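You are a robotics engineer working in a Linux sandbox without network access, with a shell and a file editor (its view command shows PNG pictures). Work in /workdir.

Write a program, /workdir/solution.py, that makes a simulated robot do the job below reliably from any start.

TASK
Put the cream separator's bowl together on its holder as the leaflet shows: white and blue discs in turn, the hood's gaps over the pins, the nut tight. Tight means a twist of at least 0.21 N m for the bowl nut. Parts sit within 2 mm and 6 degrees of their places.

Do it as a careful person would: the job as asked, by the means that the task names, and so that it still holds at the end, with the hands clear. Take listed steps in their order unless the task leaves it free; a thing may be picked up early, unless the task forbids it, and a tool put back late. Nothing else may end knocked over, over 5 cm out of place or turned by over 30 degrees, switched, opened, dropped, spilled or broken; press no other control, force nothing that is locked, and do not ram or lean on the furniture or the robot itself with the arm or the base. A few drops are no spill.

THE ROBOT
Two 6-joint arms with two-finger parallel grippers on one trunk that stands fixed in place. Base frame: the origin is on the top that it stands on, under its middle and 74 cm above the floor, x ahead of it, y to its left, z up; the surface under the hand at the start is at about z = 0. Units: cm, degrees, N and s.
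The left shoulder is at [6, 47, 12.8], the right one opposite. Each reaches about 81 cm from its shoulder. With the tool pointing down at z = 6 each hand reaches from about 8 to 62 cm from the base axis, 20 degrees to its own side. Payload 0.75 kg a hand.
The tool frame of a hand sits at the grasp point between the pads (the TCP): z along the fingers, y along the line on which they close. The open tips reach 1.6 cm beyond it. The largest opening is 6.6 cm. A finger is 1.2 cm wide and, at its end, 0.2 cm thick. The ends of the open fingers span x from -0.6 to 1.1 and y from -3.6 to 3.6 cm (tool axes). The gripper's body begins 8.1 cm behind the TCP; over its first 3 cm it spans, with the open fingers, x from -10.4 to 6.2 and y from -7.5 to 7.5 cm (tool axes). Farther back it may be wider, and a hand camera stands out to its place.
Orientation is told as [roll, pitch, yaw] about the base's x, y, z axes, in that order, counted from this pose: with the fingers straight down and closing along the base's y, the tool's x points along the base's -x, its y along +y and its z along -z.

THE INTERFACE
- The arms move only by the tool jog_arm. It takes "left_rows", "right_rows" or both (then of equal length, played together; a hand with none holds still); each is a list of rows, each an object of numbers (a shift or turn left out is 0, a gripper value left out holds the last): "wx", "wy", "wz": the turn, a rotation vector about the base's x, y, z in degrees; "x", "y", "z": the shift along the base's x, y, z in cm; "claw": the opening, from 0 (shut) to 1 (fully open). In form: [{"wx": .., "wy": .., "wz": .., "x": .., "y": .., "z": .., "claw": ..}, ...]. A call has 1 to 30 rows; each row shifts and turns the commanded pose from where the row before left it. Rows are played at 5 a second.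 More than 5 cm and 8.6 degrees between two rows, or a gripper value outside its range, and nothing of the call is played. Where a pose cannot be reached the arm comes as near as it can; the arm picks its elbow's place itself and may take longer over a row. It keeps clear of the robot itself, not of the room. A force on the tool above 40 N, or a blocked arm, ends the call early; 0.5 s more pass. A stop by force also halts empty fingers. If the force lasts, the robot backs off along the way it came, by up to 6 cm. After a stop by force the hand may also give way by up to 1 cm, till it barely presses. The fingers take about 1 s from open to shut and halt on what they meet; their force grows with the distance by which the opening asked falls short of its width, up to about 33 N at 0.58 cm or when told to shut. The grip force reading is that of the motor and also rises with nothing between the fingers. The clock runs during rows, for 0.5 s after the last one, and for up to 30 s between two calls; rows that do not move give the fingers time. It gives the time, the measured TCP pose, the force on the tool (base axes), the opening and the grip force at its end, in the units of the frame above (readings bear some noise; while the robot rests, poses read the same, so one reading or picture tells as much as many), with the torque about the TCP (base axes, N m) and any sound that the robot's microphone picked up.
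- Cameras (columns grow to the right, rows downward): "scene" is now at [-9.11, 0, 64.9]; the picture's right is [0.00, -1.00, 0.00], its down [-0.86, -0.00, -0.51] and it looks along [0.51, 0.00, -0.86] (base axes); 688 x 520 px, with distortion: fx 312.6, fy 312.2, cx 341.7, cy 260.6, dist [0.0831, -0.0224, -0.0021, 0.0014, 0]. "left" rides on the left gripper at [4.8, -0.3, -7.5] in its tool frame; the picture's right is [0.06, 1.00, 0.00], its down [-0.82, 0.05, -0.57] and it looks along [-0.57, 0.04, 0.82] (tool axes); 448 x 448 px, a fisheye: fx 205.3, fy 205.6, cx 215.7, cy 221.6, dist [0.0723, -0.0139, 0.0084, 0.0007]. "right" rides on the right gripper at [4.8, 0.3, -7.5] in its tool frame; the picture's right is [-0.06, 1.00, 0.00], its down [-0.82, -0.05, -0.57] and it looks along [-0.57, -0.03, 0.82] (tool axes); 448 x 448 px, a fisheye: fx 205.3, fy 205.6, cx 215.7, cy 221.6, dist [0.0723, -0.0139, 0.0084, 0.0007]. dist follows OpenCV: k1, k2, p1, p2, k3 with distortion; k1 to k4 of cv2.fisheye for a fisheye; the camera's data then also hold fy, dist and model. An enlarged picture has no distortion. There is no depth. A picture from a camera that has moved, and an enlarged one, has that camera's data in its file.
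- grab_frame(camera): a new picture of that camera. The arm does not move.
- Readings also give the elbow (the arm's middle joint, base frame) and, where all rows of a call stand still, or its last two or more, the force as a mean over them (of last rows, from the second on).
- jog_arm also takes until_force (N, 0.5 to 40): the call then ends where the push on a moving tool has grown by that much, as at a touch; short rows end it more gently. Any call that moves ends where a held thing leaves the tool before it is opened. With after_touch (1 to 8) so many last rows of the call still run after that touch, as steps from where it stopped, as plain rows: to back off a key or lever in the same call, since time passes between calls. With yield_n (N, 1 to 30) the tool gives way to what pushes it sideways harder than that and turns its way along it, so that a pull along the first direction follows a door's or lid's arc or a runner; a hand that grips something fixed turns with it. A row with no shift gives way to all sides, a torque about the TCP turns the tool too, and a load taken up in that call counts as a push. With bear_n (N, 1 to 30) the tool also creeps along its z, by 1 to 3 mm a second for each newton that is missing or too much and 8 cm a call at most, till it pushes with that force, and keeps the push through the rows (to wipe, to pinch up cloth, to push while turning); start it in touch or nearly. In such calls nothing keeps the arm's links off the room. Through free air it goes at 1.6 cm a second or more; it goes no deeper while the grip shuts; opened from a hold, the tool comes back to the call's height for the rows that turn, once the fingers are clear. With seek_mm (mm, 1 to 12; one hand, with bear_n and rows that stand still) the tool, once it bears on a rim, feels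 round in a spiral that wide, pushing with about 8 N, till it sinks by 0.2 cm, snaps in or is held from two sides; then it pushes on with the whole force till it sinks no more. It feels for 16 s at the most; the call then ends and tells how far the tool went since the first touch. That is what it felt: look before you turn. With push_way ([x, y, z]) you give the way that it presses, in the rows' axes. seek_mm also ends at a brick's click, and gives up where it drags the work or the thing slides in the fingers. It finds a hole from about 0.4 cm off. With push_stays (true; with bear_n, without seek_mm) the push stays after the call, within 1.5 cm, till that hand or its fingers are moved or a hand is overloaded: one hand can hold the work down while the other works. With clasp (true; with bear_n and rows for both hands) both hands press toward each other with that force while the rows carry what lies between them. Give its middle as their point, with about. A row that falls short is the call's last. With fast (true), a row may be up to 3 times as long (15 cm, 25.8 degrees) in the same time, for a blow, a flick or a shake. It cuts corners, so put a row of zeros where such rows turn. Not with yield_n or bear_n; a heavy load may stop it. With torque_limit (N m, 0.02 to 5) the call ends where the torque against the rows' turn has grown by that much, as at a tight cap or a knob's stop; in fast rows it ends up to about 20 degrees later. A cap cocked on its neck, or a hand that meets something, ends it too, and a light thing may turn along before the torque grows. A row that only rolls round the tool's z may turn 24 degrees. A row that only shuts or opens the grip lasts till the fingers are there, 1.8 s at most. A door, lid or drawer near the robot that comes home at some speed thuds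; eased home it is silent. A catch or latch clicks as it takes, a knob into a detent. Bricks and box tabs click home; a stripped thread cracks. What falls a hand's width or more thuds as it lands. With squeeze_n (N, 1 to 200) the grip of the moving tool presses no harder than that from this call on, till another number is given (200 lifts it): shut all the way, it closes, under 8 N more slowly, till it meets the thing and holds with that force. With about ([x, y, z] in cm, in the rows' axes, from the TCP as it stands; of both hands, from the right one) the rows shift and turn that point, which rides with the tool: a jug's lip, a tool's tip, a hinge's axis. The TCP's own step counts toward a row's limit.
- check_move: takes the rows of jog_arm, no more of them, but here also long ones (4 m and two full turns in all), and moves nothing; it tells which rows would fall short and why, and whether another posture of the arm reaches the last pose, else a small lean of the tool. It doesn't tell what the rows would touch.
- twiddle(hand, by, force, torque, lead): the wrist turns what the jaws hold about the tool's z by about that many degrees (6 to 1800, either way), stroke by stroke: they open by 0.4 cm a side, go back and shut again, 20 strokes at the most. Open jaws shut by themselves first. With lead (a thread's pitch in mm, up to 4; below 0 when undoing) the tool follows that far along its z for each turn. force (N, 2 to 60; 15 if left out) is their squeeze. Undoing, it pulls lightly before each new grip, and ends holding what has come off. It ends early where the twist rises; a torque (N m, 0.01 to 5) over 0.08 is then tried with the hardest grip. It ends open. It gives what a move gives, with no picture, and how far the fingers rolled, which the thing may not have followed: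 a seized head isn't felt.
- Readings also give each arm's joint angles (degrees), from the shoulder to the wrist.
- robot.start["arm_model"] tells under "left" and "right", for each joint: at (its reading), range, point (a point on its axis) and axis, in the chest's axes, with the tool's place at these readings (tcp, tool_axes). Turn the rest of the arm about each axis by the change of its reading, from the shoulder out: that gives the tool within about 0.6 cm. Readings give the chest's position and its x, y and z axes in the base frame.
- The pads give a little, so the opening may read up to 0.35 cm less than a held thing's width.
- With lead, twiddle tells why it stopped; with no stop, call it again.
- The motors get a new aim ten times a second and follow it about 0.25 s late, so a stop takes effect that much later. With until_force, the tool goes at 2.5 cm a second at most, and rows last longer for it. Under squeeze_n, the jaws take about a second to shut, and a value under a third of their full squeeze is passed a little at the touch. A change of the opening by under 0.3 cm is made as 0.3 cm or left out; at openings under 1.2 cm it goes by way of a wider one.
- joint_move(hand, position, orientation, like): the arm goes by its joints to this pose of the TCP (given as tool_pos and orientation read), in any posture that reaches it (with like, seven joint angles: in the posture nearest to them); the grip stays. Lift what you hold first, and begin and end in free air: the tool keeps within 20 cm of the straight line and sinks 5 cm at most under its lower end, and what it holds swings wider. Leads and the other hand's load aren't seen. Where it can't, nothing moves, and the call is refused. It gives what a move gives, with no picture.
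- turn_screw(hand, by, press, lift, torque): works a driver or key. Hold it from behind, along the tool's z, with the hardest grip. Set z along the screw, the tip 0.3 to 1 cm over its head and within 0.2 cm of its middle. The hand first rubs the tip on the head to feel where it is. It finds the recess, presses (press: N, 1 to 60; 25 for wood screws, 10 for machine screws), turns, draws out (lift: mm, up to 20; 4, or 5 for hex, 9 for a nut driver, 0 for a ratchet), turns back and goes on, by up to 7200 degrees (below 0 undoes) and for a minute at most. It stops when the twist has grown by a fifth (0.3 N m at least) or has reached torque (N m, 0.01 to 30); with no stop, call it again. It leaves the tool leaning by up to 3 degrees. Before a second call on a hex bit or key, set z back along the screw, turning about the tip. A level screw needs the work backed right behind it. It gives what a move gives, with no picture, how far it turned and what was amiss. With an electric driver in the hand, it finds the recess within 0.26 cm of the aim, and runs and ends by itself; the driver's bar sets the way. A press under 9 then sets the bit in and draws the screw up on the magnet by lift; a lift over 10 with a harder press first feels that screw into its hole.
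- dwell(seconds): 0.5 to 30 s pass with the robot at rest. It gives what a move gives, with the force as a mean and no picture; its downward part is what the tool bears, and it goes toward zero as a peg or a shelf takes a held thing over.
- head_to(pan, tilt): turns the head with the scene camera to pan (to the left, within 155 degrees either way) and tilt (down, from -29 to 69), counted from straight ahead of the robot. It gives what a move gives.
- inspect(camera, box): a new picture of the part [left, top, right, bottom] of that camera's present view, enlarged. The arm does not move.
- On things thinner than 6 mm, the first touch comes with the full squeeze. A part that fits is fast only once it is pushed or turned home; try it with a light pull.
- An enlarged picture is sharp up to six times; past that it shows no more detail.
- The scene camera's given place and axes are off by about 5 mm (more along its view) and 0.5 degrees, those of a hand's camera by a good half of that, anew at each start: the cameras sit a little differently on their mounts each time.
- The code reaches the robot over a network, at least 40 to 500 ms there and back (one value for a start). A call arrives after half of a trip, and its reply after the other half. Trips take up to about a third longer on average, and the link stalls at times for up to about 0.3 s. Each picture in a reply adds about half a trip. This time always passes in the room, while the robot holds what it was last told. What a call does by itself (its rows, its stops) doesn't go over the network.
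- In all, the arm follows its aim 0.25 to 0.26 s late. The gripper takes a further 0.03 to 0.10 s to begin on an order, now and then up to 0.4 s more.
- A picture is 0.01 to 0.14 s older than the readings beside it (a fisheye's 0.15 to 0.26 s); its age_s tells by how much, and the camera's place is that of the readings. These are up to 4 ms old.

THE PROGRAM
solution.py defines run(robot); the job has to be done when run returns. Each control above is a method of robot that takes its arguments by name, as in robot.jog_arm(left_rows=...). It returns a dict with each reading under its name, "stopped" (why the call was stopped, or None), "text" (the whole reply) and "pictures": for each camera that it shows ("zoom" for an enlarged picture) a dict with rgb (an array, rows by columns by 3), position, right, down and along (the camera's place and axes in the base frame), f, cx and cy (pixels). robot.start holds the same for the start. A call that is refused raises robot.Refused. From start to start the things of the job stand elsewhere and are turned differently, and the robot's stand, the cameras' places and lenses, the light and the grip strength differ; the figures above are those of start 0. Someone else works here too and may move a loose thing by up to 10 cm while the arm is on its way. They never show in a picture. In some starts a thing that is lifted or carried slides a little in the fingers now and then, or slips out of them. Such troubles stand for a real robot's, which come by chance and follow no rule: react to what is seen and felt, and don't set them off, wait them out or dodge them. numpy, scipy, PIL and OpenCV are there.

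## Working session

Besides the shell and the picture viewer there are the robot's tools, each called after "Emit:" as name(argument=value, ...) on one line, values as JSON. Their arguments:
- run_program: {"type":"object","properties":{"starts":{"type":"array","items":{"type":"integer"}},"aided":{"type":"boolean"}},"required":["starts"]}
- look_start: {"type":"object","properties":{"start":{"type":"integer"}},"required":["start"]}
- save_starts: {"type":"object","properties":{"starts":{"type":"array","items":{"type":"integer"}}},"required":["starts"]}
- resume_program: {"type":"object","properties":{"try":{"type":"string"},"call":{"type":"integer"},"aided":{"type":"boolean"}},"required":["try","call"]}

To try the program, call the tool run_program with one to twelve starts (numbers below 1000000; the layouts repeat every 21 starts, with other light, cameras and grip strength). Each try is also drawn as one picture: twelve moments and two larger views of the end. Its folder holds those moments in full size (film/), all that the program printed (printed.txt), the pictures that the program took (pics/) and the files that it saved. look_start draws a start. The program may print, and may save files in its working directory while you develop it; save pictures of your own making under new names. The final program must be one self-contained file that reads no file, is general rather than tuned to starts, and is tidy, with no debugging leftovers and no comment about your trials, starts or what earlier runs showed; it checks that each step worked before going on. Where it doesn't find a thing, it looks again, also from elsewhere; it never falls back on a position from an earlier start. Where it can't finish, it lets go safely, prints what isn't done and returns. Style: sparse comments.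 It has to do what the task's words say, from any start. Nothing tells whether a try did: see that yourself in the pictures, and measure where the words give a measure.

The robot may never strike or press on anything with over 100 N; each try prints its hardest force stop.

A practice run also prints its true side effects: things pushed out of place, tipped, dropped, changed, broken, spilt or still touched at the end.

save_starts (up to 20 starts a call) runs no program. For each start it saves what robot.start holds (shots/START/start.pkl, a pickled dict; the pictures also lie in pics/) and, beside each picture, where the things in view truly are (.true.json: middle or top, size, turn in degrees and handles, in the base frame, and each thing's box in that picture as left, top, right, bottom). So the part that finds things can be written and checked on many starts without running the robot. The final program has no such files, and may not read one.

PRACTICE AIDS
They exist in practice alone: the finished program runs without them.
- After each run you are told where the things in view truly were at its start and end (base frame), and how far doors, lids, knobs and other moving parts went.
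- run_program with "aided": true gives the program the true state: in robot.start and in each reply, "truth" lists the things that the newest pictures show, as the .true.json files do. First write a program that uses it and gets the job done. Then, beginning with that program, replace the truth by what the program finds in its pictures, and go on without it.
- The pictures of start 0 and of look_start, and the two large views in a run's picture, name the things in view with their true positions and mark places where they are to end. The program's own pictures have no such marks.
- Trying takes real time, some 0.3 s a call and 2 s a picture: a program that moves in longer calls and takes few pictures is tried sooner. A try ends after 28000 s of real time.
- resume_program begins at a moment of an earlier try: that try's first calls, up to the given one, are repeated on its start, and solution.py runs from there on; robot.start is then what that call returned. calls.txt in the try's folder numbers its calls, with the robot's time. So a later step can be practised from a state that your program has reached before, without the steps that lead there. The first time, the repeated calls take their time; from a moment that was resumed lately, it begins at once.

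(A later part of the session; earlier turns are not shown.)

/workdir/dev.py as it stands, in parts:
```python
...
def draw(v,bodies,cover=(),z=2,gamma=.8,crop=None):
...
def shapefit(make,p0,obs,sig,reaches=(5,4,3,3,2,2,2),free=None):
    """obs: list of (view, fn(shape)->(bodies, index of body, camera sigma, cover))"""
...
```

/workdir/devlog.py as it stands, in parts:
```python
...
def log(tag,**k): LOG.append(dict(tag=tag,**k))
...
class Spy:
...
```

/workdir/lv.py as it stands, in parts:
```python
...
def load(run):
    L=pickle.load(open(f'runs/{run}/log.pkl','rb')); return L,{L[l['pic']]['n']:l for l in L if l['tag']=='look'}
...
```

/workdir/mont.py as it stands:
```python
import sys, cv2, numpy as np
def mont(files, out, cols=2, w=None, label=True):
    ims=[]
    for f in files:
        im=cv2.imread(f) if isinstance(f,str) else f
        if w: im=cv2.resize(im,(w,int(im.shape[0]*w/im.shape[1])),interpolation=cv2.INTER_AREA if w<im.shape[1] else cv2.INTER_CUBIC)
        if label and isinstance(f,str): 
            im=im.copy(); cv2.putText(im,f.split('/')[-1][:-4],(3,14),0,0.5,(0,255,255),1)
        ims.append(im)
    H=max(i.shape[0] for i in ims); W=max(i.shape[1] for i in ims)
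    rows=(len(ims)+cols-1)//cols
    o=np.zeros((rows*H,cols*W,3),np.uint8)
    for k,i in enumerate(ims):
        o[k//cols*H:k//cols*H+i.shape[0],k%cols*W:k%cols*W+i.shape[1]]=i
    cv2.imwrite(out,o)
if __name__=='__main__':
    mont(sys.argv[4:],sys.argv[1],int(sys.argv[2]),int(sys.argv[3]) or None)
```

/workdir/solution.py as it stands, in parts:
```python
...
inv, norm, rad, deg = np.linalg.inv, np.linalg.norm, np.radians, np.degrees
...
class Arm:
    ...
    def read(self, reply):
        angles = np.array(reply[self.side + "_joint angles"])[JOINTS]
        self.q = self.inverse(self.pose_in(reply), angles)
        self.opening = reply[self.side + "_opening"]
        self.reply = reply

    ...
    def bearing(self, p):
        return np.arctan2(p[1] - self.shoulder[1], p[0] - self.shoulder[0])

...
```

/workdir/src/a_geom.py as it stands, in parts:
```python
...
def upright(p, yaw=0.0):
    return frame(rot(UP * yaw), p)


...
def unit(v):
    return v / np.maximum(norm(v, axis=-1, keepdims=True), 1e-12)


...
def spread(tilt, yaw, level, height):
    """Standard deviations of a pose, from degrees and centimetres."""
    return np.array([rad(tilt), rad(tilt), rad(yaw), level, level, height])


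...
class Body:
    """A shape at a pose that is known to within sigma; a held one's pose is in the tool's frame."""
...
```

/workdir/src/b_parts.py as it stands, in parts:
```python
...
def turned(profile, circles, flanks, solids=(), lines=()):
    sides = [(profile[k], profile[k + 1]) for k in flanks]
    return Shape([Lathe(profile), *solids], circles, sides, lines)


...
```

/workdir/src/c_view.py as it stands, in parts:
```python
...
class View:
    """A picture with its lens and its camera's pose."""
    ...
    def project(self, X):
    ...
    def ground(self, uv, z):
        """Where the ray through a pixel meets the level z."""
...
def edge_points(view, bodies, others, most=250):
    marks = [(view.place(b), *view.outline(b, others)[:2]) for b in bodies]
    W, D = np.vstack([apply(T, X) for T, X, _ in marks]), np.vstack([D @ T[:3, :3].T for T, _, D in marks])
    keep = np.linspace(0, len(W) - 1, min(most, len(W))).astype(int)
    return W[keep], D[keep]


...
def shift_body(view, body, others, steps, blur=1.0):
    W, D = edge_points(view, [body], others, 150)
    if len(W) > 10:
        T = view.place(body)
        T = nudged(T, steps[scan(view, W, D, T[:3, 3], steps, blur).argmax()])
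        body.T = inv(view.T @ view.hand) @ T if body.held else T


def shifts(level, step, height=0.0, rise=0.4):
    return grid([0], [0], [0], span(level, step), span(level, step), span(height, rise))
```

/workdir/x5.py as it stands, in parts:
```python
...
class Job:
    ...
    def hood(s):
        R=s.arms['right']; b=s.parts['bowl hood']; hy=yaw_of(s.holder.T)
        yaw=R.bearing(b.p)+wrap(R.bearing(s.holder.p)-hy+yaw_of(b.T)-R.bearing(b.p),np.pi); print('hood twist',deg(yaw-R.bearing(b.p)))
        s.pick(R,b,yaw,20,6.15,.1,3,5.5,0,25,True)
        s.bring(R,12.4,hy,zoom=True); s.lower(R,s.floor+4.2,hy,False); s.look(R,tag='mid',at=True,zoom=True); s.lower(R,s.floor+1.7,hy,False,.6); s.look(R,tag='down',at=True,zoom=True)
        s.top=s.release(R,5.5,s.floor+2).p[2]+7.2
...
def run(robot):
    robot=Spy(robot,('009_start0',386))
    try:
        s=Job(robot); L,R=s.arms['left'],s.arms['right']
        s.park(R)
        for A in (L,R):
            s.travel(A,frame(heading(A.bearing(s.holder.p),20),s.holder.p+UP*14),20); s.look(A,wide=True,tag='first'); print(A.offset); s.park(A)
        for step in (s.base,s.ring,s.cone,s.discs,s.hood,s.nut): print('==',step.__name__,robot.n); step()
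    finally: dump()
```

Emit:
run_program(starts=[2,3,5,6,7,9,10,11,15,16,17,18], aided=true)

```text
start 2: the program ran to its end; ended at 15 s after 11 calls; force stops 0; side effects: none; picture: runs/011_start2/film.png
truly, at the start (base frame, cm): bowl base middle [14.4, 30.0, 5.5], turned 121.0 degrees; sealing ring middle [27.5, -51.9, 1.5], turned -88.0 degrees; distributor cone middle [13.3, 8.2, 2.9], turned -16.0 degrees; white disc middle [28.2, 8.8, 3.0], turned -86.0 degrees; blue disc middle [20.6, -36.9, 3.0], turned -87.0 degrees; white disc middle [37.4, 9.3, 3.0], turned -86.0 degrees; blue disc middle [27.6, 18.0, 3.0], turned -86.0 degrees; white disc middle [20.1, -27.7, 3.0], turned -87.0 degrees; blue disc middle [28.8, -18.1, 3.0], turned -87.0 degrees; white disc middle [19.6, -18.6, 3.0], turned -87.0 degrees; blue disc middle [27.1, 27.1, 3.0], turned -86.0 degrees; white disc middle [36.8, 18.5, 3.0], turned -86.0 degrees; red top disc middle [29.3, -27.3, 3.7], turned -87.0 degrees; bowl hood middle [41.2, -25.3, 3.6], turned -166.0 degrees; bowl nut middle [42.8, -42.6, 0.7], turned 74.0 degrees; drying board middle [24.7, -27.5, 2.3], turned -87.0 degrees
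truly, at the end (base frame, cm): bowl base middle [14.4, 30.0, 5.5], turned 121.0 degrees; sealing ring middle [27.5, -51.9, 1.5], turned -88.0 degrees; distributor cone middle [13.3, 8.2, 2.9], turned -16.0 degrees; white disc middle [28.2, 8.8, 3.0], turned -86.0 degrees; blue disc middle [20.6, -36.9, 3.0], turned -87.0 degrees; white disc middle [37.4, 9.3, 3.0], turned -86.0 degrees; blue disc middle [27.6, 18.0, 3.0], turned -86.0 degrees; white disc middle [20.1, -27.7, 3.0], turned -87.0 degrees; blue disc middle [28.8, -18.1, 3.0], turned -87.0 degrees; white disc middle [19.6, -18.6, 3.0], turned -87.0 degrees; blue disc middle [27.1, 27.1, 3.0], turned -86.0 degrees; white disc middle [36.8, 18.5, 3.0], turned -86.0 degrees; red top disc middle [29.3, -27.3, 3.7], turned -87.0 degrees; bowl hood middle [41.2, -25.3, 3.6], turned -166.0 degrees; bowl nut middle [42.8, -42.6, 0.7], turned 74.0 degrees; ring rest middle [27.5, -51.9, 0.7], turned -88.0 degrees

start 3: the program ran to its end; ended at 16 s after 12 calls; force stops 0; side effects: none; picture: runs/011_start3/film.png
truly, at the start (base frame, cm): bowl base middle [24.0, 53.7, 5.3], turned -178.0 degrees; sealing ring middle [19.8, -39.4, 1.5], turned -118.0 degrees; distributor cone middle [41.1, 41.2, 3.4], turned 152.0 degrees; white disc middle [25.9, 17.7, 3.0], turned -100.0 degrees; blue disc middle [23.8, -24.8, 3.0], turned -93.0 degrees; white disc middle [34.9, 16.2, 3.0], turned -100.0 degrees; blue disc middle [27.4, 26.8, 3.0], turned -100.0 degrees; white disc middle [24.3, -15.6, 3.0], turned -93.0 degrees; blue disc middle [33.9, -6.8, 3.0], turned -93.0 degrees; white disc middle [24.7, -6.4, 3.0], turned -93.0 degrees; blue disc middle [29.0, 35.9, 3.0], turned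 -100.0 degrees; white disc middle [36.5, 25.2, 3.0], turned -100.0 degrees; red top disc middle [33.4, -16.0, 3.7], turned -93.0 degrees; bowl hood middle [37.8, -27.9, 4.3], turned -79.0 degrees; bowl nut middle [47.3, -36.3, 0.7], turned -22.0 degrees; drying board middle [28.9, -15.8, 2.3], turned -93.0 degrees
truly, at the end (base frame, cm): bowl base middle [24.0, 53.7, 5.3], turned -178.0 degrees; sealing ring middle [19.8, -39.4, 1.5], turned -118.0 degrees; distributor cone middle [41.1, 41.2, 3.4], turned 152.0 degrees; white disc middle [25.9, 17.7, 3.0], turned -100.0 degrees; blue disc middle [23.8, -24.8, 3.0], turned -93.0 degrees; white disc middle [34.9, 16.2, 3.0], turned -100.0 degrees; blue disc middle [27.4, 26.8, 3.0], turned -100.0 degrees; white disc middle [24.3, -15.6, 3.0], turned -93.0 degrees; blue disc middle [33.9, -6.8, 3.0], turned -93.0 degrees; white disc middle [24.7, -6.4, 3.0], turned -93.0 degrees; blue disc middle [29.0, 35.9, 3.0], turned -100.0 degrees; white disc middle [36.5, 25.2, 3.0], turned -100.0 degrees; red top disc middle [33.4, -16.0, 3.7], turned -93.0 degrees; bowl hood middle [37.8, -27.9, 4.3], turned -79.0 degrees; bowl nut middle [47.3, -36.3, 0.7], turned -22.0 degrees; bowl rest middle [26.7, 47.5, 1.0], turned -88.0 degrees

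start 5: the program ran to its end; ended at 17 s after 12 calls; force stops 0; side effects: none; picture: runs/011_start5/film.png
truly, at the start (base frame, cm): bowl base middle [43.0, 45.5, 5.3], turned -8.0 degrees; sealing ring middle [28.4, -52.0, 1.5], turned -88.0 degrees; distributor cone middle [2.7, 29.1, 2.9], turned 1.0 degrees; white disc middle [22.2, 7.9, 3.0], turned -101.0 degrees; blue disc middle [24.0, -36.6, 3.0], turned -76.0 degrees; white disc middle [31.2, 6.1, 3.0], turned -101.0 degrees; blue disc middle [24.0, 16.9, 3.0], turned -101.0 degrees; white disc middle [21.7, -27.7, 3.0], turned -76.0 degrees; blue disc middle [28.4, -16.5, 3.0], turned -76.0 degrees; white disc middle [19.5, -18.8, 3.0], turned -76.0 degrees; blue disc middle [25.8, 25.9, 3.0], turned -101.0 degrees; white disc middle [33.0, 15.1, 3.0], turned -101.0 degrees; red top disc middle [30.6, -25.4, 3.7], turned -76.0 degrees; bowl hood middle [45.6, -54.2, 3.6], turned 134.0 degrees; bowl nut middle [49.0, -21.5, 0.7], turned -67.0 degrees; drying board middle [28.5, 16.0, 2.3], turned -101.0 degrees
truly, at the end (base frame, cm): bowl base middle [43.0, 45.5, 5.3], turned -8.0 degrees; sealing ring middle [28.4, -52.0, 1.5], turned -88.0 degrees; distributor cone middle [2.7, 29.1, 2.9], turned 1.0 degrees; white disc middle [22.2, 7.9, 3.0], turned -101.0 degrees; blue disc middle [24.0, -36.6, 3.0], turned -76.0 degrees; white disc middle [31.2, 6.1, 3.0], turned -101.0 degrees; blue disc middle [24.0, 16.9, 3.0], turned -101.0 degrees; white disc middle [21.7, -27.7, 3.0], turned -76.0 degrees; blue disc middle [28.4, -16.5, 3.0], turned -76.0 degrees; white disc middle [19.5, -18.8, 3.0], turned -76.0 degrees; blue disc middle [25.8, 25.9, 3.0], turned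 -101.0 degrees; white disc middle [33.0, 15.1, 3.0], turned -101.0 degrees; red top disc middle [30.6, -25.4, 3.7], turned -76.0 degrees; bowl hood middle [45.6, -54.2, 3.6], turned 134.0 degrees; bowl nut middle [49.0, -21.5, 0.7], turned -67.0 degrees; ring rest middle [28.4, -52.0, 0.7], turned -88.0 degrees

start 6: the program ran to its end; ended at 18 s after 11 calls; force stops 0; side effects: none; picture: runs/011_start6/film.png
truly, at the start (base frame, cm): bowl base middle [37.6, 36.8, 5.3], turned 47.0 degrees; sealing ring middle [23.8, -54.1, 1.5], turned -96.0 degrees; distributor cone middle [36.8, 14.5, 2.9], turned -114.0 degrees; white disc middle [17.3, 2.7, 3.0], turned -84.0 degrees; blue disc middle [21.0, -41.9, 3.0], turned -90.0 degrees; white disc middle [26.5, 3.6, 3.0], turned -84.0 degrees; blue disc middle [16.3, 11.8, 3.0], turned -84.0 degrees; white disc middle [21.0, -32.7, 3.0], turned -90.0 degrees; blue disc middle [30.2, -23.5, 3.0], turned -90.0 degrees; white disc middle [21.0, -23.5, 3.0], turned -90.0 degrees; blue disc middle [15.4, 21.0, 3.0], turned -84.0 degrees; white disc middle [25.5, 12.8, 3.0], turned -84.0 degrees; red top disc middle [30.2, -32.7, 3.7], turned -90.0 degrees; bowl hood middle [43.6, -32.0, 3.6], turned 161.0 degrees; bowl nut middle [3.2, -19.0, 0.7], turned 35.0 degrees; drying board middle [20.9, 12.3, 2.3], turned -84.0 degrees
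truly, at the end (base frame, cm): bowl base middle [37.6, 36.8, 5.3], turned 47.0 degrees; sealing ring middle [23.8, -54.1, 1.5], turned -96.0 degrees; distributor cone middle [36.8, 14.5, 2.9], turned -114.0 degrees; white disc middle [17.3, 2.7, 3.0], turned -84.0 degrees; blue disc middle [21.0, -41.9, 3.0], turned -90.0 degrees; white disc middle [26.5, 3.6, 3.0], turned -84.0 degrees; blue disc middle [16.3, 11.8, 3.0], turned -84.0 degrees; white disc middle [21.0, -32.7, 3.0], turned -90.0 degrees; blue disc middle [30.2, -23.5, 3.0], turned -90.0 degrees; white disc middle [21.0, -23.5, 3.0], turned -90.0 degrees; blue disc middle [15.4, 21.0, 3.0], turned -84.0 degrees; white disc middle [25.5, 12.8, 3.0], turned -84.0 degrees; red top disc middle [30.2, -32.7, 3.7], turned -90.0 degrees; bowl hood middle [43.6, -32.0, 3.6], turned 161.0 degrees; bowl nut middle [3.2, -19.0, 0.7], turned 35.0 degrees; ring rest middle [23.8, -54.1, 0.7], turned -96.0 degrees

start 7: the program ran to its end; ended at 13 s after 11 calls; force stops 0; side effects: none; picture: runs/011_start7/film.png
truly, at the start (base frame, cm): bowl base middle [21.9, 47.4, 5.5], turned -24.0 degrees; sealing ring middle [27.9, -47.7, 1.5], turned -95.0 degrees; distributor cone middle [43.3, 28.4, 2.9], turned -30.0 degrees; white disc middle [18.2, 14.6, 3.0], turned -95.0 degrees; blue disc middle [25.5, -31.9, 3.0], turned -90.0 degrees; white disc middle [27.3, 13.8, 3.0], turned -95.0 degrees; blue disc middle [19.0, 23.7, 3.0], turned -95.0 degrees; white disc middle [25.5, -22.7, 3.0], turned -90.0 degrees; blue disc middle [34.8, -13.6, 3.0], turned -90.0 degrees; white disc middle [25.6, -13.5, 3.0], turned -90.0 degrees; blue disc middle [19.8, 32.9, 3.0], turned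 -95.0 degrees; white disc middle [28.1, 22.9, 3.0], turned -95.0 degrees; red top disc middle [34.7, -22.8, 3.7], turned -90.0 degrees; bowl hood middle [49.8, -41.4, 3.6], turned -100.0 degrees; bowl nut middle [48.2, -11.8, 0.7], turned -93.0 degrees; ring rest middle [27.9, -47.7, 0.7], turned -95.0 degrees
truly, at the end (base frame, cm): bowl base middle [21.9, 47.4, 5.5], turned -24.0 degrees; sealing ring middle [27.9, -47.7, 1.5], turned -95.0 degrees; distributor cone middle [43.3, 28.4, 2.9], turned -30.0 degrees; white disc middle [18.2, 14.6, 3.0], turned -95.0 degrees; blue disc middle [25.5, -31.9, 3.0], turned -90.0 degrees; white disc middle [27.3, 13.8, 3.0], turned -95.0 degrees; blue disc middle [19.0, 23.7, 3.0], turned -95.0 degrees; white disc middle [25.5, -22.7, 3.0], turned -90.0 degrees; blue disc middle [34.8, -13.6, 3.0], turned -90.0 degrees; white disc middle [25.6, -13.5, 3.0], turned -90.0 degrees; blue disc middle [19.8, 32.9, 3.0], turned -95.0 degrees; white disc middle [28.1, 22.9, 3.0], turned -95.0 degrees; red top disc middle [34.7, -22.8, 3.7], turned -90.0 degrees; bowl hood middle [49.8, -41.4, 3.6], turned -100.0 degrees; bowl nut middle [48.2, -11.8, 0.7], turned -93.0 degrees; ring rest middle [27.9, -47.7, 0.7], turned -95.0 degrees

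start 9: the program ran to its end; ended at 15 s after 12 calls; force stops 0; side effects: none; picture: runs/011_start9/film.png
truly, at the start (base frame, cm): bowl base middle [26.3, 44.3, 5.3], turned -5.0 degrees; sealing ring middle [30.9, -54.9, 1.5], turned -60.0 degrees; distributor cone middle [43.7, 14.4, 2.9], turned -88.0 degrees; white disc middle [15.6, 4.0, 3.0], turned -102.0 degrees; blue disc middle [21.0, -41.9, 3.0], turned -90.0 degrees; white disc middle [24.6, 2.0, 3.0], turned -102.0 degrees; blue disc middle [17.5, 13.0, 3.0], turned -102.0 degrees; white disc middle [21.0, -32.7, 3.0], turned -90.0 degrees; blue disc middle [30.2, -23.5, 3.0], turned -90.0 degrees; white disc middle [21.0, -23.5, 3.0], turned -90.0 degrees; blue disc middle [19.5, 22.0, 3.0], turned -102.0 degrees; white disc middle [26.5, 11.0, 3.0], turned -102.0 degrees; red top disc middle [30.2, -32.7, 3.7], turned -90.0 degrees; bowl hood middle [33.4, -11.6, 3.6], turned 7.0 degrees; leaflet middle [53.4, -14.7, 13.3], turned -77.0 degrees; drying board middle [22.0, 12.0, 2.3], turned -102.0 degrees
truly, at the end (base frame, cm): bowl base middle [26.3, 44.3, 5.3], turned -5.0 degrees; sealing ring middle [30.9, -54.9, 1.5], turned -60.0 degrees; distributor cone middle [43.7, 14.4, 2.9], turned -88.0 degrees; white disc middle [15.6, 4.0, 3.0], turned -102.0 degrees; blue disc middle [21.0, -41.9, 3.0], turned -90.0 degrees; white disc middle [24.6, 2.0, 3.0], turned -102.0 degrees; blue disc middle [17.5, 13.0, 3.0], turned -102.0 degrees; white disc middle [21.0, -32.7, 3.0], turned -90.0 degrees; blue disc middle [30.2, -23.5, 3.0], turned -90.0 degrees; white disc middle [21.0, -23.5, 3.0], turned -90.0 degrees; blue disc middle [19.5, 22.0, 3.0],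 turned -102.0 degrees; white disc middle [26.5, 11.0, 3.0], turned -102.0 degrees; red top disc middle [30.2, -32.7, 3.7], turned -90.0 degrees; bowl hood middle [33.4, -11.6, 3.6], turned 7.0 degrees; bowl nut middle [11.4, -60.2, 0.7], turned -28.0 degrees; ring rest middle [30.9, -54.9, 0.7], turned -60.0 degrees

start 10: the program ran to its end; ended at 12 s after 11 calls; force stops 0; side effects: none; picture: runs/011_start10/film.png
truly, at the start (base frame, cm): bowl base middle [17.4, 55.6, 5.3], turned -113.0 degrees; sealing ring middle [39.1, -37.5, 1.5], turned -111.0 degrees; distributor cone middle [36.7, 43.5, 3.4], turned -144.0 degrees; white disc middle [28.4, 17.0, 3.0], turned -84.0 degrees; blue disc middle [25.8, -25.7, 3.0], turned -90.0 degrees; white disc middle [37.6, 18.0, 3.0], turned -84.0 degrees; blue disc middle [27.4, 26.1, 3.0], turned -84.0 degrees; white disc middle [25.8, -16.5, 3.0], turned -90.0 degrees; blue disc middle [34.9, -7.3, 3.0], turned -90.0 degrees; white disc middle [25.7, -7.3, 3.0], turned -90.0 degrees; blue disc middle [26.4, 35.3, 3.0], turned -84.0 degrees; white disc middle [36.5, 27.2, 3.0], turned -84.0 degrees; red top disc middle [35.0, -16.5, 3.7], turned -90.0 degrees; bowl hood middle [46.5, -18.5, 3.6], turned -61.0 degrees; bowl nut middle [14.8, -33.0, 0.7], turned 153.0 degrees; drying board middle [32.0, 26.6, 2.3], turned -84.0 degrees
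truly, at the end (base frame, cm): bowl base middle [17.4, 55.6, 5.3], turned -113.0 degrees; sealing ring middle [39.1, -37.5, 1.5], turned -111.0 degrees; distributor cone middle [36.7, 43.5, 3.4], turned -144.0 degrees; white disc middle [28.4, 17.0, 3.0], turned -84.0 degrees; blue disc middle [25.8, -25.7, 3.0], turned -90.0 degrees; white disc middle [37.6, 18.0, 3.0], turned -84.0 degrees; blue disc middle [27.4, 26.1, 3.0], turned -84.0 degrees; white disc middle [25.8, -16.5, 3.0], turned -90.0 degrees; blue disc middle [34.9, -7.3, 3.0], turned -90.0 degrees; white disc middle [25.7, -7.3, 3.0], turned -90.0 degrees; blue disc middle [26.4, 35.3, 3.0], turned -84.0 degrees; white disc middle [36.5, 27.2, 3.0], turned -84.0 degrees; red top disc middle [35.0, -16.5, 3.7], turned -90.0 degrees; bowl hood middle [46.5, -18.5, 3.6], turned -61.0 degrees; bowl nut middle [14.8, -33.0, 0.7], turned 153.0 degrees; bowl rest middle [26.5, 48.0, 1.0], turned -90.0 degrees

start 11: the program ran to its end; ended at 18 s after 11 calls; force stops 0; side effects: none; picture: runs/011_start11/film.png
truly, at the start (base frame, cm): bowl base middle [12.3, 35.0, 5.2], turned -112.0 degrees; sealing ring middle [18.9, -56.5, 1.5], turned -105.0 degrees; distributor cone middle [35.0, 32.0, 2.9], turned -25.0 degrees; white disc middle [24.7, 1.7, 3.0], turned -99.0 degrees; blue disc middle [25.6, -41.7, 3.0], turned -77.0 degrees; white disc middle [33.8, 0.3, 3.0], turned -99.0 degrees; blue disc middle [26.1, 10.8, 3.0], turned -99.0 degrees; white disc middle [23.5, -32.7, 3.0], turned -77.0 degrees; blue disc middle [30.3, -21.7, 3.0], turned -77.0 degrees; white disc middle [21.4, -23.8, 3.0], turned -77.0 degrees; blue disc middle [27.5, 19.9, 3.0],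 turned -99.0 degrees; white disc middle [35.2, 9.4, 3.0], turned -99.0 degrees; red top disc middle [32.4, -30.6, 3.7], turned -77.0 degrees; bowl hood middle [31.6, -60.0, 3.6], turned -77.0 degrees; bowl nut middle [40.5, -54.4, 0.7], turned 175.0 degrees; drying board middle [30.7, 10.1, 2.3], turned -99.0 degrees
truly, at the end (base frame, cm): bowl base middle [12.3, 35.0, 5.2], turned -112.0 degrees; sealing ring middle [18.9, -56.5, 1.5], turned -105.0 degrees; distributor cone middle [35.0, 32.0, 2.9], turned -25.0 degrees; white disc middle [24.7, 1.7, 3.0], turned -99.0 degrees; blue disc middle [25.6, -41.7, 3.0], turned -77.0 degrees; white disc middle [33.8, 0.3, 3.0], turned -99.0 degrees; blue disc middle [26.1, 10.8, 3.0], turned -99.0 degrees; white disc middle [23.5, -32.7, 3.0], turned -77.0 degrees; blue disc middle [30.3, -21.7, 3.0], turned -77.0 degrees; white disc middle [21.4, -23.8, 3.0], turned -77.0 degrees; blue disc middle [27.5, 19.9, 3.0], turned -99.0 degrees; white disc middle [35.2, 9.4, 3.0], turned -99.0 degrees; red top disc middle [32.4, -30.6, 3.7], turned -77.0 degrees; bowl hood middle [31.6, -60.0, 3.6], turned -77.0 degrees; bowl nut middle [40.5, -54.4, 0.7], turned 175.0 degrees; ring rest middle [18.9, -56.5, 0.7], turned -105.0 degrees

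start 15: the program ran to its end; ended at 9 s after 11 calls; force stops 0; side effects: none; picture: runs/011_start15/film.png
truly, at the start (base frame, cm): bowl base middle [25.7, 58.7, 5.3], turned 32.0 degrees; sealing ring middle [13.0, -32.4, 1.5], turned -100.0 degrees; distributor cone middle [51.9, 30.5, 2.9], turned 74.0 degrees; white disc middle [19.5, 17.6, 3.0], turned -94.0 degrees; blue disc middle [26.0, -26.9, 3.0], turned -90.0 degrees; white disc middle [28.7, 17.0, 3.0], turned -94.0 degrees; blue disc middle [20.2, 26.7, 3.0], turned -94.0 degrees; white disc middle [26.0, -17.7, 3.0], turned -90.0 degrees; blue disc middle [35.2, -8.5, 3.0], turned -90.0 degrees; white disc middle [26.0, -8.5, 3.0], turned -90.0 degrees; blue disc middle [20.8, 35.9, 3.0], turned -94.0 degrees; white disc middle [29.3, 26.1, 3.0], turned -94.0 degrees; red top disc middle [35.2, -17.7, 3.7], turned -90.0 degrees; bowl hood middle [43.6, -33.5, 3.6], turned 26.0 degrees; bowl nut middle [15.7, -19.7, 0.7], turned 69.0 degrees; bowl rest middle [26.5, 48.0, 1.0], turned -90.0 degrees
truly, at the end (base frame, cm): bowl base middle [25.7, 58.7, 5.3], turned 32.0 degrees; sealing ring middle [13.0, -32.4, 1.5], turned -100.0 degrees; distributor cone middle [51.9, 30.5, 2.9], turned 74.0 degrees; white disc middle [19.5, 17.6, 3.0], turned -94.0 degrees; blue disc middle [26.0, -26.9, 3.0], turned -90.0 degrees; white disc middle [28.7, 17.0, 3.0], turned -94.0 degrees; blue disc middle [20.2, 26.7, 3.0], turned -94.0 degrees; white disc middle [26.0, -17.7, 3.0], turned -90.0 degrees; blue disc middle [35.2, -8.5, 3.0], turned -90.0 degrees; white disc middle [26.0, -8.5, 3.0], turned -90.0 degrees; blue disc middle [20.8, 35.9, 3.0], turned -94.0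 degrees; white disc middle [29.3, 26.1, 3.0], turned -94.0 degrees; red top disc middle [35.2, -17.7, 3.7], turned -90.0 degrees; bowl hood middle [43.6, -33.5, 3.6], turned 26.0 degrees; bowl nut middle [15.7, -19.7, 0.7], turned 69.0 degrees; bowl rest middle [26.5, 48.0, 1.0], turned -90.0 degrees

start 16: the program ran to its end; ended at 14 s after 11 calls; force stops 0; side effects: none; picture: runs/011_start16/film.png
truly, at the start (base frame, cm): bowl base middle [31.2, 36.3, 5.3], turned -116.0 degrees; sealing ring middle [19.0, -56.5, 1.5], turned -68.0 degrees; distributor cone middle [38.2, 9.9, 2.9], turned -82.0 degrees; white disc middle [15.3, 3.0, 3.0], turned -96.0 degrees; blue disc middle [22.4, -42.2, 3.0], turned -93.0 degrees; white disc middle [24.5, 2.1, 3.0], turned -96.0 degrees; blue disc middle [16.3, 12.2, 3.0], turned -96.0 degrees; white disc middle [22.8, -33.0, 3.0], turned -93.0 degrees; blue disc middle [32.4, -24.3, 3.0], turned -93.0 degrees; white disc middle [23.2, -23.8, 3.0], turned -93.0 degrees; blue disc middle [17.2, 21.3, 3.0], turned -96.0 degrees; white disc middle [25.4, 11.2, 3.0], turned -96.0 degrees; red top disc middle [32.0, -33.5, 3.7], turned -93.0 degrees; bowl hood middle [31.5, -48.3, 4.5], turned -94.0 degrees; bowl nut middle [44.5, -35.8, 0.7], turned -89.0 degrees; drying board middle [20.8, 11.7, 2.3], turned -96.0 degrees
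truly, at the end (base frame, cm): bowl base middle [31.2, 36.3, 5.3], turned -116.0 degrees; sealing ring middle [19.0, -56.5, 1.5], turned -68.0 degrees; distributor cone middle [38.2, 9.9, 2.9], turned -82.0 degrees; white disc middle [15.3, 3.0, 3.0], turned -96.0 degrees; blue disc middle [22.4, -42.2, 3.0], turned -93.0 degrees; white disc middle [24.5, 2.1, 3.0], turned -96.0 degrees; blue disc middle [16.3, 12.2, 3.0], turned -96.0 degrees; white disc middle [22.8, -33.0, 3.0], turned -93.0 degrees; blue disc middle [32.4, -24.3, 3.0], turned -93.0 degrees; white disc middle [23.2, -23.8, 3.0], turned -93.0 degrees; blue disc middle [17.2, 21.3, 3.0], turned -96.0 degrees; white disc middle [25.4, 11.2, 3.0], turned -96.0 degrees; red top disc middle [32.0, -33.5, 3.7], turned -93.0 degrees; bowl hood middle [31.5, -48.3, 4.5], turned -94.0 degrees; bowl nut middle [44.5, -35.8, 0.7], turned -89.0 degrees; ring rest middle [19.0, -56.5, 0.7], turned -68.0 degrees

start 17: the program ran to its end; ended at 20 s after 12 calls; force stops 0; side effects: none; picture: runs/011_start17/film.png
truly, at the start (base frame, cm): bowl base middle [30.0, 48.9, 5.3], turned 35.0 degrees; sealing ring middle [25.0, -47.7, 1.5], turned -115.0 degrees; distributor cone middle [44.5, 35.2, 3.6], turned -160.0 degrees; white disc middle [31.6, 12.6, 3.0], turned -99.0 degrees; blue disc middle [24.8, -30.4, 3.0], turned -91.0 degrees; white disc middle [40.7, 11.3, 3.0], turned -99.0 degrees; blue disc middle [33.0, 21.7, 3.0], turned -99.0 degrees; white disc middle [25.0, -21.2, 3.0], turned -91.0 degrees; blue disc middle [34.4, -12.1, 3.0], turned -91.0 degrees; white disc middle [25.2, -12.0, 3.0], turned -91.0 degrees; blue disc middle [34.3, 30.8, 3.0], turned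 -99.0 degrees; white disc middle [42.1, 20.4, 3.0], turned -99.0 degrees; red top disc middle [34.2, -21.3, 3.7], turned -91.0 degrees; bowl hood middle [50.0, -32.2, 3.6], turned 33.0 degrees; bowl nut middle [36.9, -41.6, 0.7], turned 68.0 degrees; drying board middle [29.6, -21.3, 2.3], turned -91.0 degrees
truly, at the end (base frame, cm): bowl base middle [30.0, 48.9, 5.3], turned 35.0 degrees; sealing ring middle [25.0, -47.7, 1.5], turned -115.0 degrees; distributor cone middle [44.5, 35.2, 3.6], turned -160.0 degrees; white disc middle [31.6, 12.6, 3.0], turned -99.0 degrees; blue disc middle [24.8, -30.4, 3.0], turned -91.0 degrees; white disc middle [40.7, 11.3, 3.0], turned -99.0 degrees; blue disc middle [33.0, 21.7, 3.0], turned -99.0 degrees; white disc middle [25.0, -21.2, 3.0], turned -91.0 degrees; blue disc middle [34.4, -12.1, 3.0], turned -91.0 degrees; white disc middle [25.2, -12.0, 3.0], turned -91.0 degrees; blue disc middle [34.3, 30.8, 3.0], turned -99.0 degrees; white disc middle [42.1, 20.4, 3.0], turned -99.0 degrees; red top disc middle [34.2, -21.3, 3.7], turned -91.0 degrees; bowl hood middle [50.0, -32.2, 3.6], turned 33.0 degrees; bowl nut middle [36.9, -41.6, 0.7], turned 68.0 degrees; ring rest middle [25.0, -47.7, 0.7], turned -115.0 degrees

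start 18: the program ran to its end; ended at 19 s after 11 calls; force stops 0; side effects: none; picture: runs/011_start18/film.png
truly, at the start (base frame, cm): bowl base middle [46.1, 39.6, 5.3], turned -175.0 degrees; sealing ring middle [29.0, -52.3, 1.5], turned -94.0 degrees; distributor cone middle [8.9, 23.1, 2.9], turned 37.0 degrees; white disc middle [32.4, 8.2, 3.0], turned -83.0 degrees; blue disc middle [23.3, -36.6, 3.0], turned -93.0 degrees; white disc middle [41.6, 9.2, 3.0], turned -83.0 degrees; blue disc middle [31.4, 17.3, 3.0], turned -83.0 degrees; white disc middle [23.7, -27.4, 3.0], turned -93.0 degrees; blue disc middle [33.3, -18.6, 3.0], turned -93.0 degrees; white disc middle [24.1, -18.2, 3.0], turned -93.0 degrees; blue disc middle [30.3, 26.4, 3.0], turned -83.0 degrees; white disc middle [40.5, 18.3, 3.0], turned -83.0 degrees; red top disc middle [32.9, -27.8, 3.7], turned -93.0 degrees; bowl hood middle [51.3, -25.0, 3.6], turned -137.0 degrees; bowl nut middle [35.1, -61.8, 0.7], turned -40.0 degrees; drying board middle [28.3, -27.6, 2.3], turned -93.0 degrees
truly, at the end (base frame, cm): bowl base middle [46.1, 39.6, 5.3], turned -175.0 degrees; sealing ring middle [29.0, -52.3, 1.5], turned -94.0 degrees; distributor cone middle [8.9, 23.1, 2.9], turned 37.0 degrees; white disc middle [32.4, 8.2, 3.0], turned -83.0 degrees; blue disc middle [23.3, -36.6, 3.0], turned -93.0 degrees; white disc middle [41.6, 9.2, 3.0], turned -83.0 degrees; blue disc middle [31.4, 17.3, 3.0], turned -83.0 degrees; white disc middle [23.7, -27.4, 3.0], turned -93.0 degrees; blue disc middle [33.3, -18.6, 3.0], turned -93.0 degrees; white disc middle [24.1, -18.2, 3.0], turned -93.0 degrees; blue disc middle [30.3, 26.4, 3.0], turned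 -83.0 degrees; white disc middle [40.5, 18.3, 3.0], turned -83.0 degrees; red top disc middle [32.9, -27.8, 3.7], turned -93.0 degrees; bowl hood middle [51.3, -25.0, 3.6], turned -137.0 degrees; bowl nut middle [35.1, -61.8, 0.7], turned -40.0 degrees; ring rest middle [29.0, -52.3, 0.7], turned -94.0 degrees
```

```bash
cd /workdir; cat > sc.py <<'E'
from dev import *
import os
def scene(n,run='011'):
    L=pickle.load(open(f'runs/{run}_start{n}/log.pkl','rb')); C=[l for l in L if l['tag']=='call' and l['name'] in('grab_frame','inspect')]
    V=[View(list(l['r']['pictures'].values())[0]) for l in C]
    T={}
    for l in C:
        for t in l['r']['truth']: T[t['name'],tuple(t['centre'])]=t
    return V,list(T.values())
def out(ims,cols):
    mont(ims,'pics/a.png',cols)
if os.path.exists('pics/a.png'): os.remove('pics/a.png')
STARTS=[2,3,5,6,7,9,10,11,15,16,17,18]
E
python3 - <<'E'
from sc import *
out([cv2.resize(scene(n)[0][-1].rgb[...,::-1],None,fx=.66,fy=.66,interpolation=cv2.INTER_AREA) for n in STARTS[:9]],3)
for n in STARTS: print(n,[(t['centre'],t['yaw']) for t in scene(n)[1] if t['name']=='leaflet'],[round(v.f[0]) for v in scene(n)[0]])
E
```

```text
2 [] [316, 900, 711, 909, 851, 945, 858, 807]
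3 [] [285, 790, 711, 800, 840, 940, 839, 732]
5 [] [269, 737, 709, 743, 839, 941, 842, 694]
6 [] [312, 883, 711, 892, 841, 942, 839, 795]
7 [] [309, 873, 710, 882, 840, 942, 841, 788]
9 [] [311, 879, 710, 892, 840, 941, 841, 794]
10 [] [292, 814, 711, 822, 838, 941, 840, 749]
11 [] [250, 674, 710, 678, 840, 941, 844, 649]
15 [] [315, 893, 710, 906, 845, 942, 855, 804]
16 [] [269, 737, 711, 743, 838, 940, 841, 693]
17 [] [317, 900, 709, 910, 852, 941, 858, 807]
18 [] [350, 943, 711, 942, 958, 940, 972, 888]
```

View /workdir/pics/a.png

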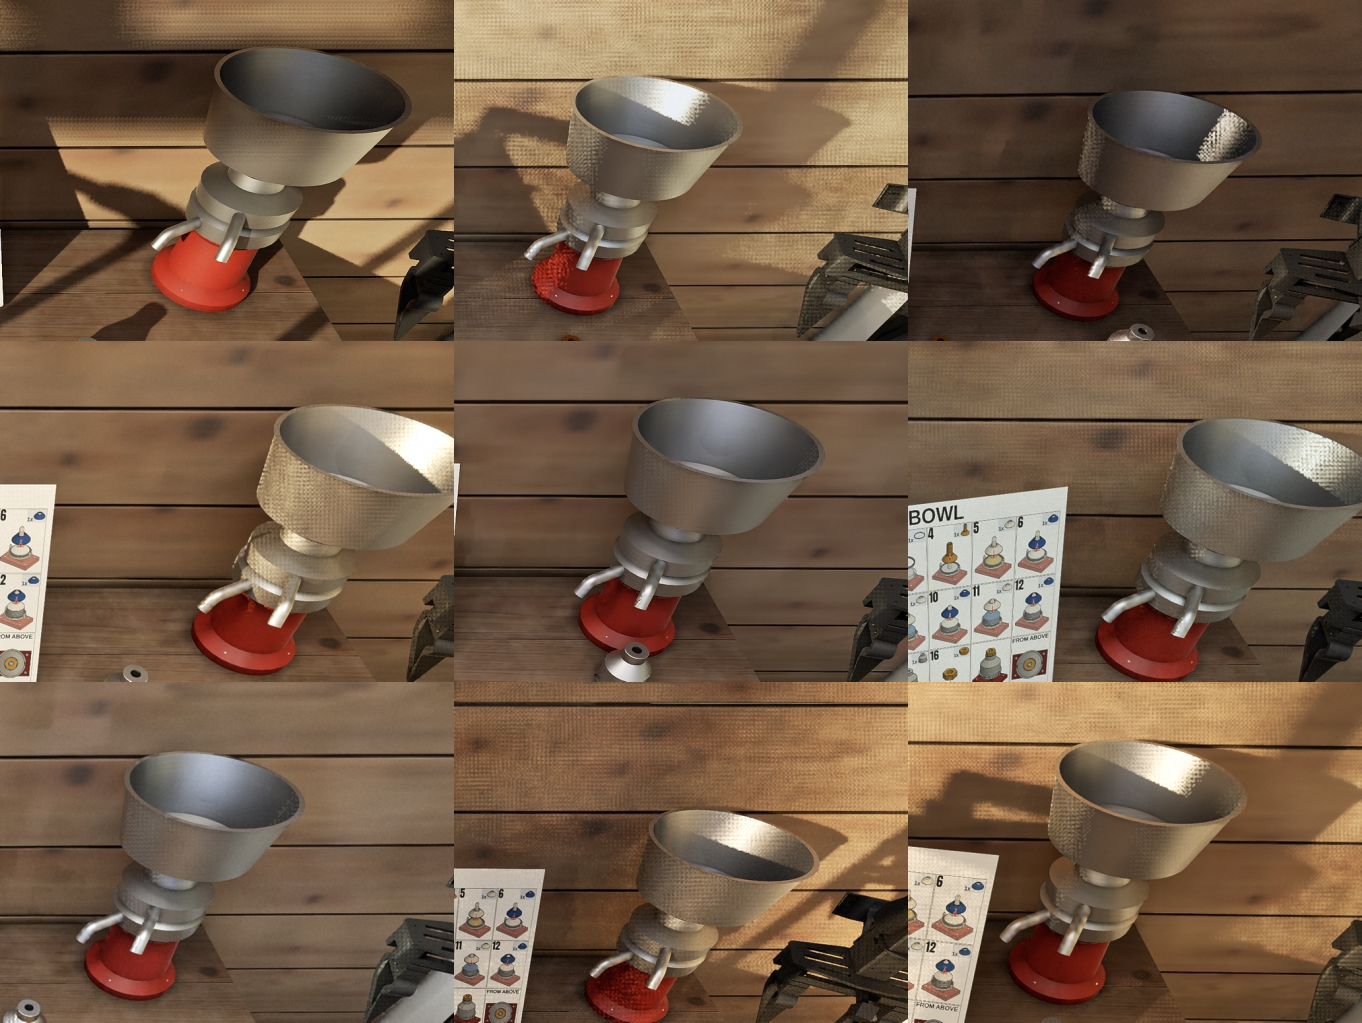

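```bash
cd /workdir; cat > t7.py <<'E'
from sc import *
V,T=scene(6); v=V[-1]; P=lambda x,y,ox=0,oy=341:np.array([(x-ox)/.66,(y-oy)/.66])
pts=np.array([v.ground(P(*p),0)[:2] for p in ((192,638),(205,660),(248,675),(285,668),(296,654))])
c=np.linalg.lstsq(np.c_[2*pts,np.ones(5)],(pts**2).sum(1),rcond=None)[0]; print(c[:2],np.sqrt(c[2]+c[:2]@c[:2]))
def sep(p):
    r0,z0,r1,z1,r2,z2,r3,z3,r4,z4=p
    prof=[(r0,0),(r0,z0),(6,z0+2),(5.2,z1-5),(r1,z1-5),(r1,z1),(3,z1),(3,z2),(r2,z2),(r3,z3)]
    return turned(prof,[(r0,0),(r0,z0),(r1,z1),(r2,z2),(r3,z3)],[2,8])
p0=[8,1,6.5,21,8.5,27,11,38,1,1]
ims=[]
for n in (6,7,2):
    V,T=scene(n); v=V[-1]
    b=Body(sep(p0),upright([*c[:2],0]),spread(0,0,1,0))
    W,D=edge_points(v,[b],[]); 
    im=draw(v,[b],z=1)
    for z in range(0,45,5):
        u=v.project(np.r_[c[:2],z]); cv2.putText(im,str(z),tuple(u.astype(int)),0,.4,(0,255,255))
    ims.append(im)
out(ims[:2],2)
E
python3 t7.py
```

```text
[ 58.62 -57.55] 8.7242524147408
```

View /workdir/pics/a.png

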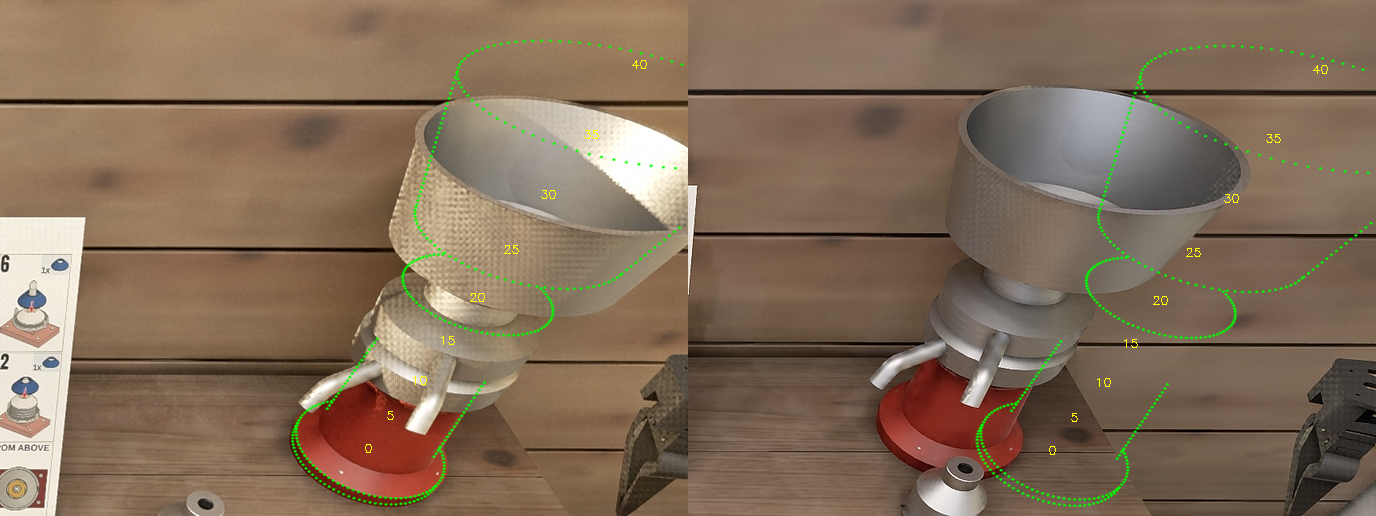

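```bash
cd /workdir; cat > t7.py <<'E'
from sc import *
def sep(p):
    r0,z0,r1,z1,r2,z2,r3,z3=p
    prof=[(r0,0),(r0,z0),(6.3,z0+1.5),(5.2,z1-6),(r1,z1-6),(r1,z1),(3,z1),(3,z2),(r2,z2),(r3,z3)]
    return turned(prof,[(r0,z0,z0),(r1,z1),(r2,z2),(r3,z3),(r3-.5,z3)],[8])
p0=[8.5,.8,6.7,17.5,9,24,10.5,33]
obs=[]
for n in (6,7,2,10,11,15):
    V,T=scene(n); v=V[-1]
    b=Body(sep(p0),upright([59,-50,0]),spread(0,0,2,0))
    shift_body(v,b,[],shifts(14,.4),3); obs.append((v,[b],[0],None,[]))
p,d=shapefit(sep,p0,obs,[1]*8,(12,10,8,6,4,3,3,2)); print(p,d)
for o in obs: print(o[1][0].p,o[1][0].support)
P=lambda x,y,k:np.array([(x-454*(k%3))/.66,(y-341*(k//3))/.66])
tips={6:(3,(202,610),(274,625)),7:(4,(579,594),(641,607)),10:(6,(81,940),(139,950)),15:(8,(1034,940),(1073,955)),2:(0,(157,248),(221,261))}
for j in (1,2):
    A=np.zeros((3,3)); B=np.zeros(3)
    for n,o in zip((6,7,2,10,11,15),obs):
        if n not in tips: continue
        v=o[0]; e=v.T[:3,3]; w=unit(v.ground(P(*tips[n][j],tips[n][0]),0)-e); M=np.eye(3)-np.outer(w,w); A+=M; B+=M@(e-o[1][0].p)
        print(n,[v.ground(P(*tips[n][j],tips[n][0]),z)[:2]-o[1][0].p[:2] for z in (10,12,14)])
    print(np.linalg.solve(A,B))
out([draw(o[0],o[1],z=1) for o in obs[:2]],2)
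E
python3 t7.py
```

```text
[ 8.51  0.67  7.02 17.85  9.4  24.29 10.74 33.06] [0.01 0.02 0.01 0.01 0.02 0.02 0.01 0.01]
[ 59.95 -58.08   0.  ] 0.3763157894736842
[ 63.66 -46.96   0.  ] 0.3990498812351544
[ 63.68 -51.14   0.  ] 0.42789598108747046
[ 63.95 -41.35   0.  ] 0.43028846153846156
[ 58.65 -56.4    0.  ] 0.49343832020997375
[ 61.86 -41.66  -0.  ] 0.4180522565320665
6 [array([-5.02, 12.91]), array([-7.3 , 14.54]), array([-9.58, 16.16])]
7 [array([-4.56, 12.61]), array([-6.99, 13.84]), array([-9.43, 15.08])]
2 [array([-4.44, 12.36]), array([-6.88, 13.75]), array([-9.32, 15.15])]
10 [array([-4.65, 12.67]), array([-7.09, 13.7 ]), array([-9.53, 14.73])]
15 [array([-4.59,  8.02]), array([-6.95,  9.23]), array([-9.32, 10.44])]
[-1.22  9.83  7.12]
6 [array([-8.39,  3.  ]), array([-10.55,   4.98]), array([-12.71,   6.96])]
7 [array([-7.7 ,  3.49]), array([-10.02,   5.05]), array([-12.34,   6.62])]
2 [array([-7.53,  3.22]), array([-9.85,  4.95]), array([-12.18,   6.67])]
10 [array([-7.21,  3.4 ]), array([-9.56,  4.77]), array([-11.9 ,   6.14])]
15 [array([-8.07,  2.85]), array([-10.31,   4.24]), array([-12.55,   5.64])]
[-9.99  4.73 11.94]
```

View /workdir/pics/a.png

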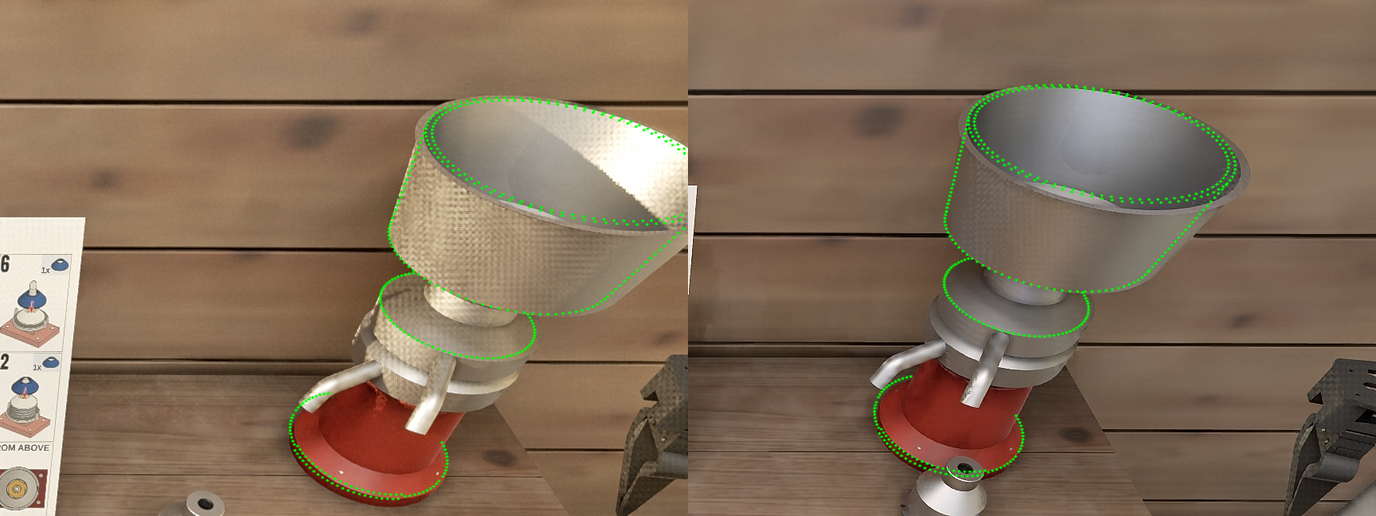

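```bash
cd /workdir; python3 - <<'E'
x=open('x5.py').read()
x=x.replace("print('hood twist',deg(yaw-R.bearing(b.p)))","yaw-=np.pi/2; print('hood twist',deg(yaw-R.bearing(b.p)))")
x=x.replace("    robot=Spy(robot,","    import sys,io; out=sys.stdout; sys.stdout=io.StringIO()\n    robot=Spy(robot,").replace("print('==',step.__name__,robot.n); step()","sys.stdout=out if robot.n>=386 else sys.stdout; print('==',step.__name__,robot.n); step()")
open('x5.py','w').write(x)
E
cat src/[a-d]_*.py devlog.py x5.py > solution.py
```

```text
(no output)
```

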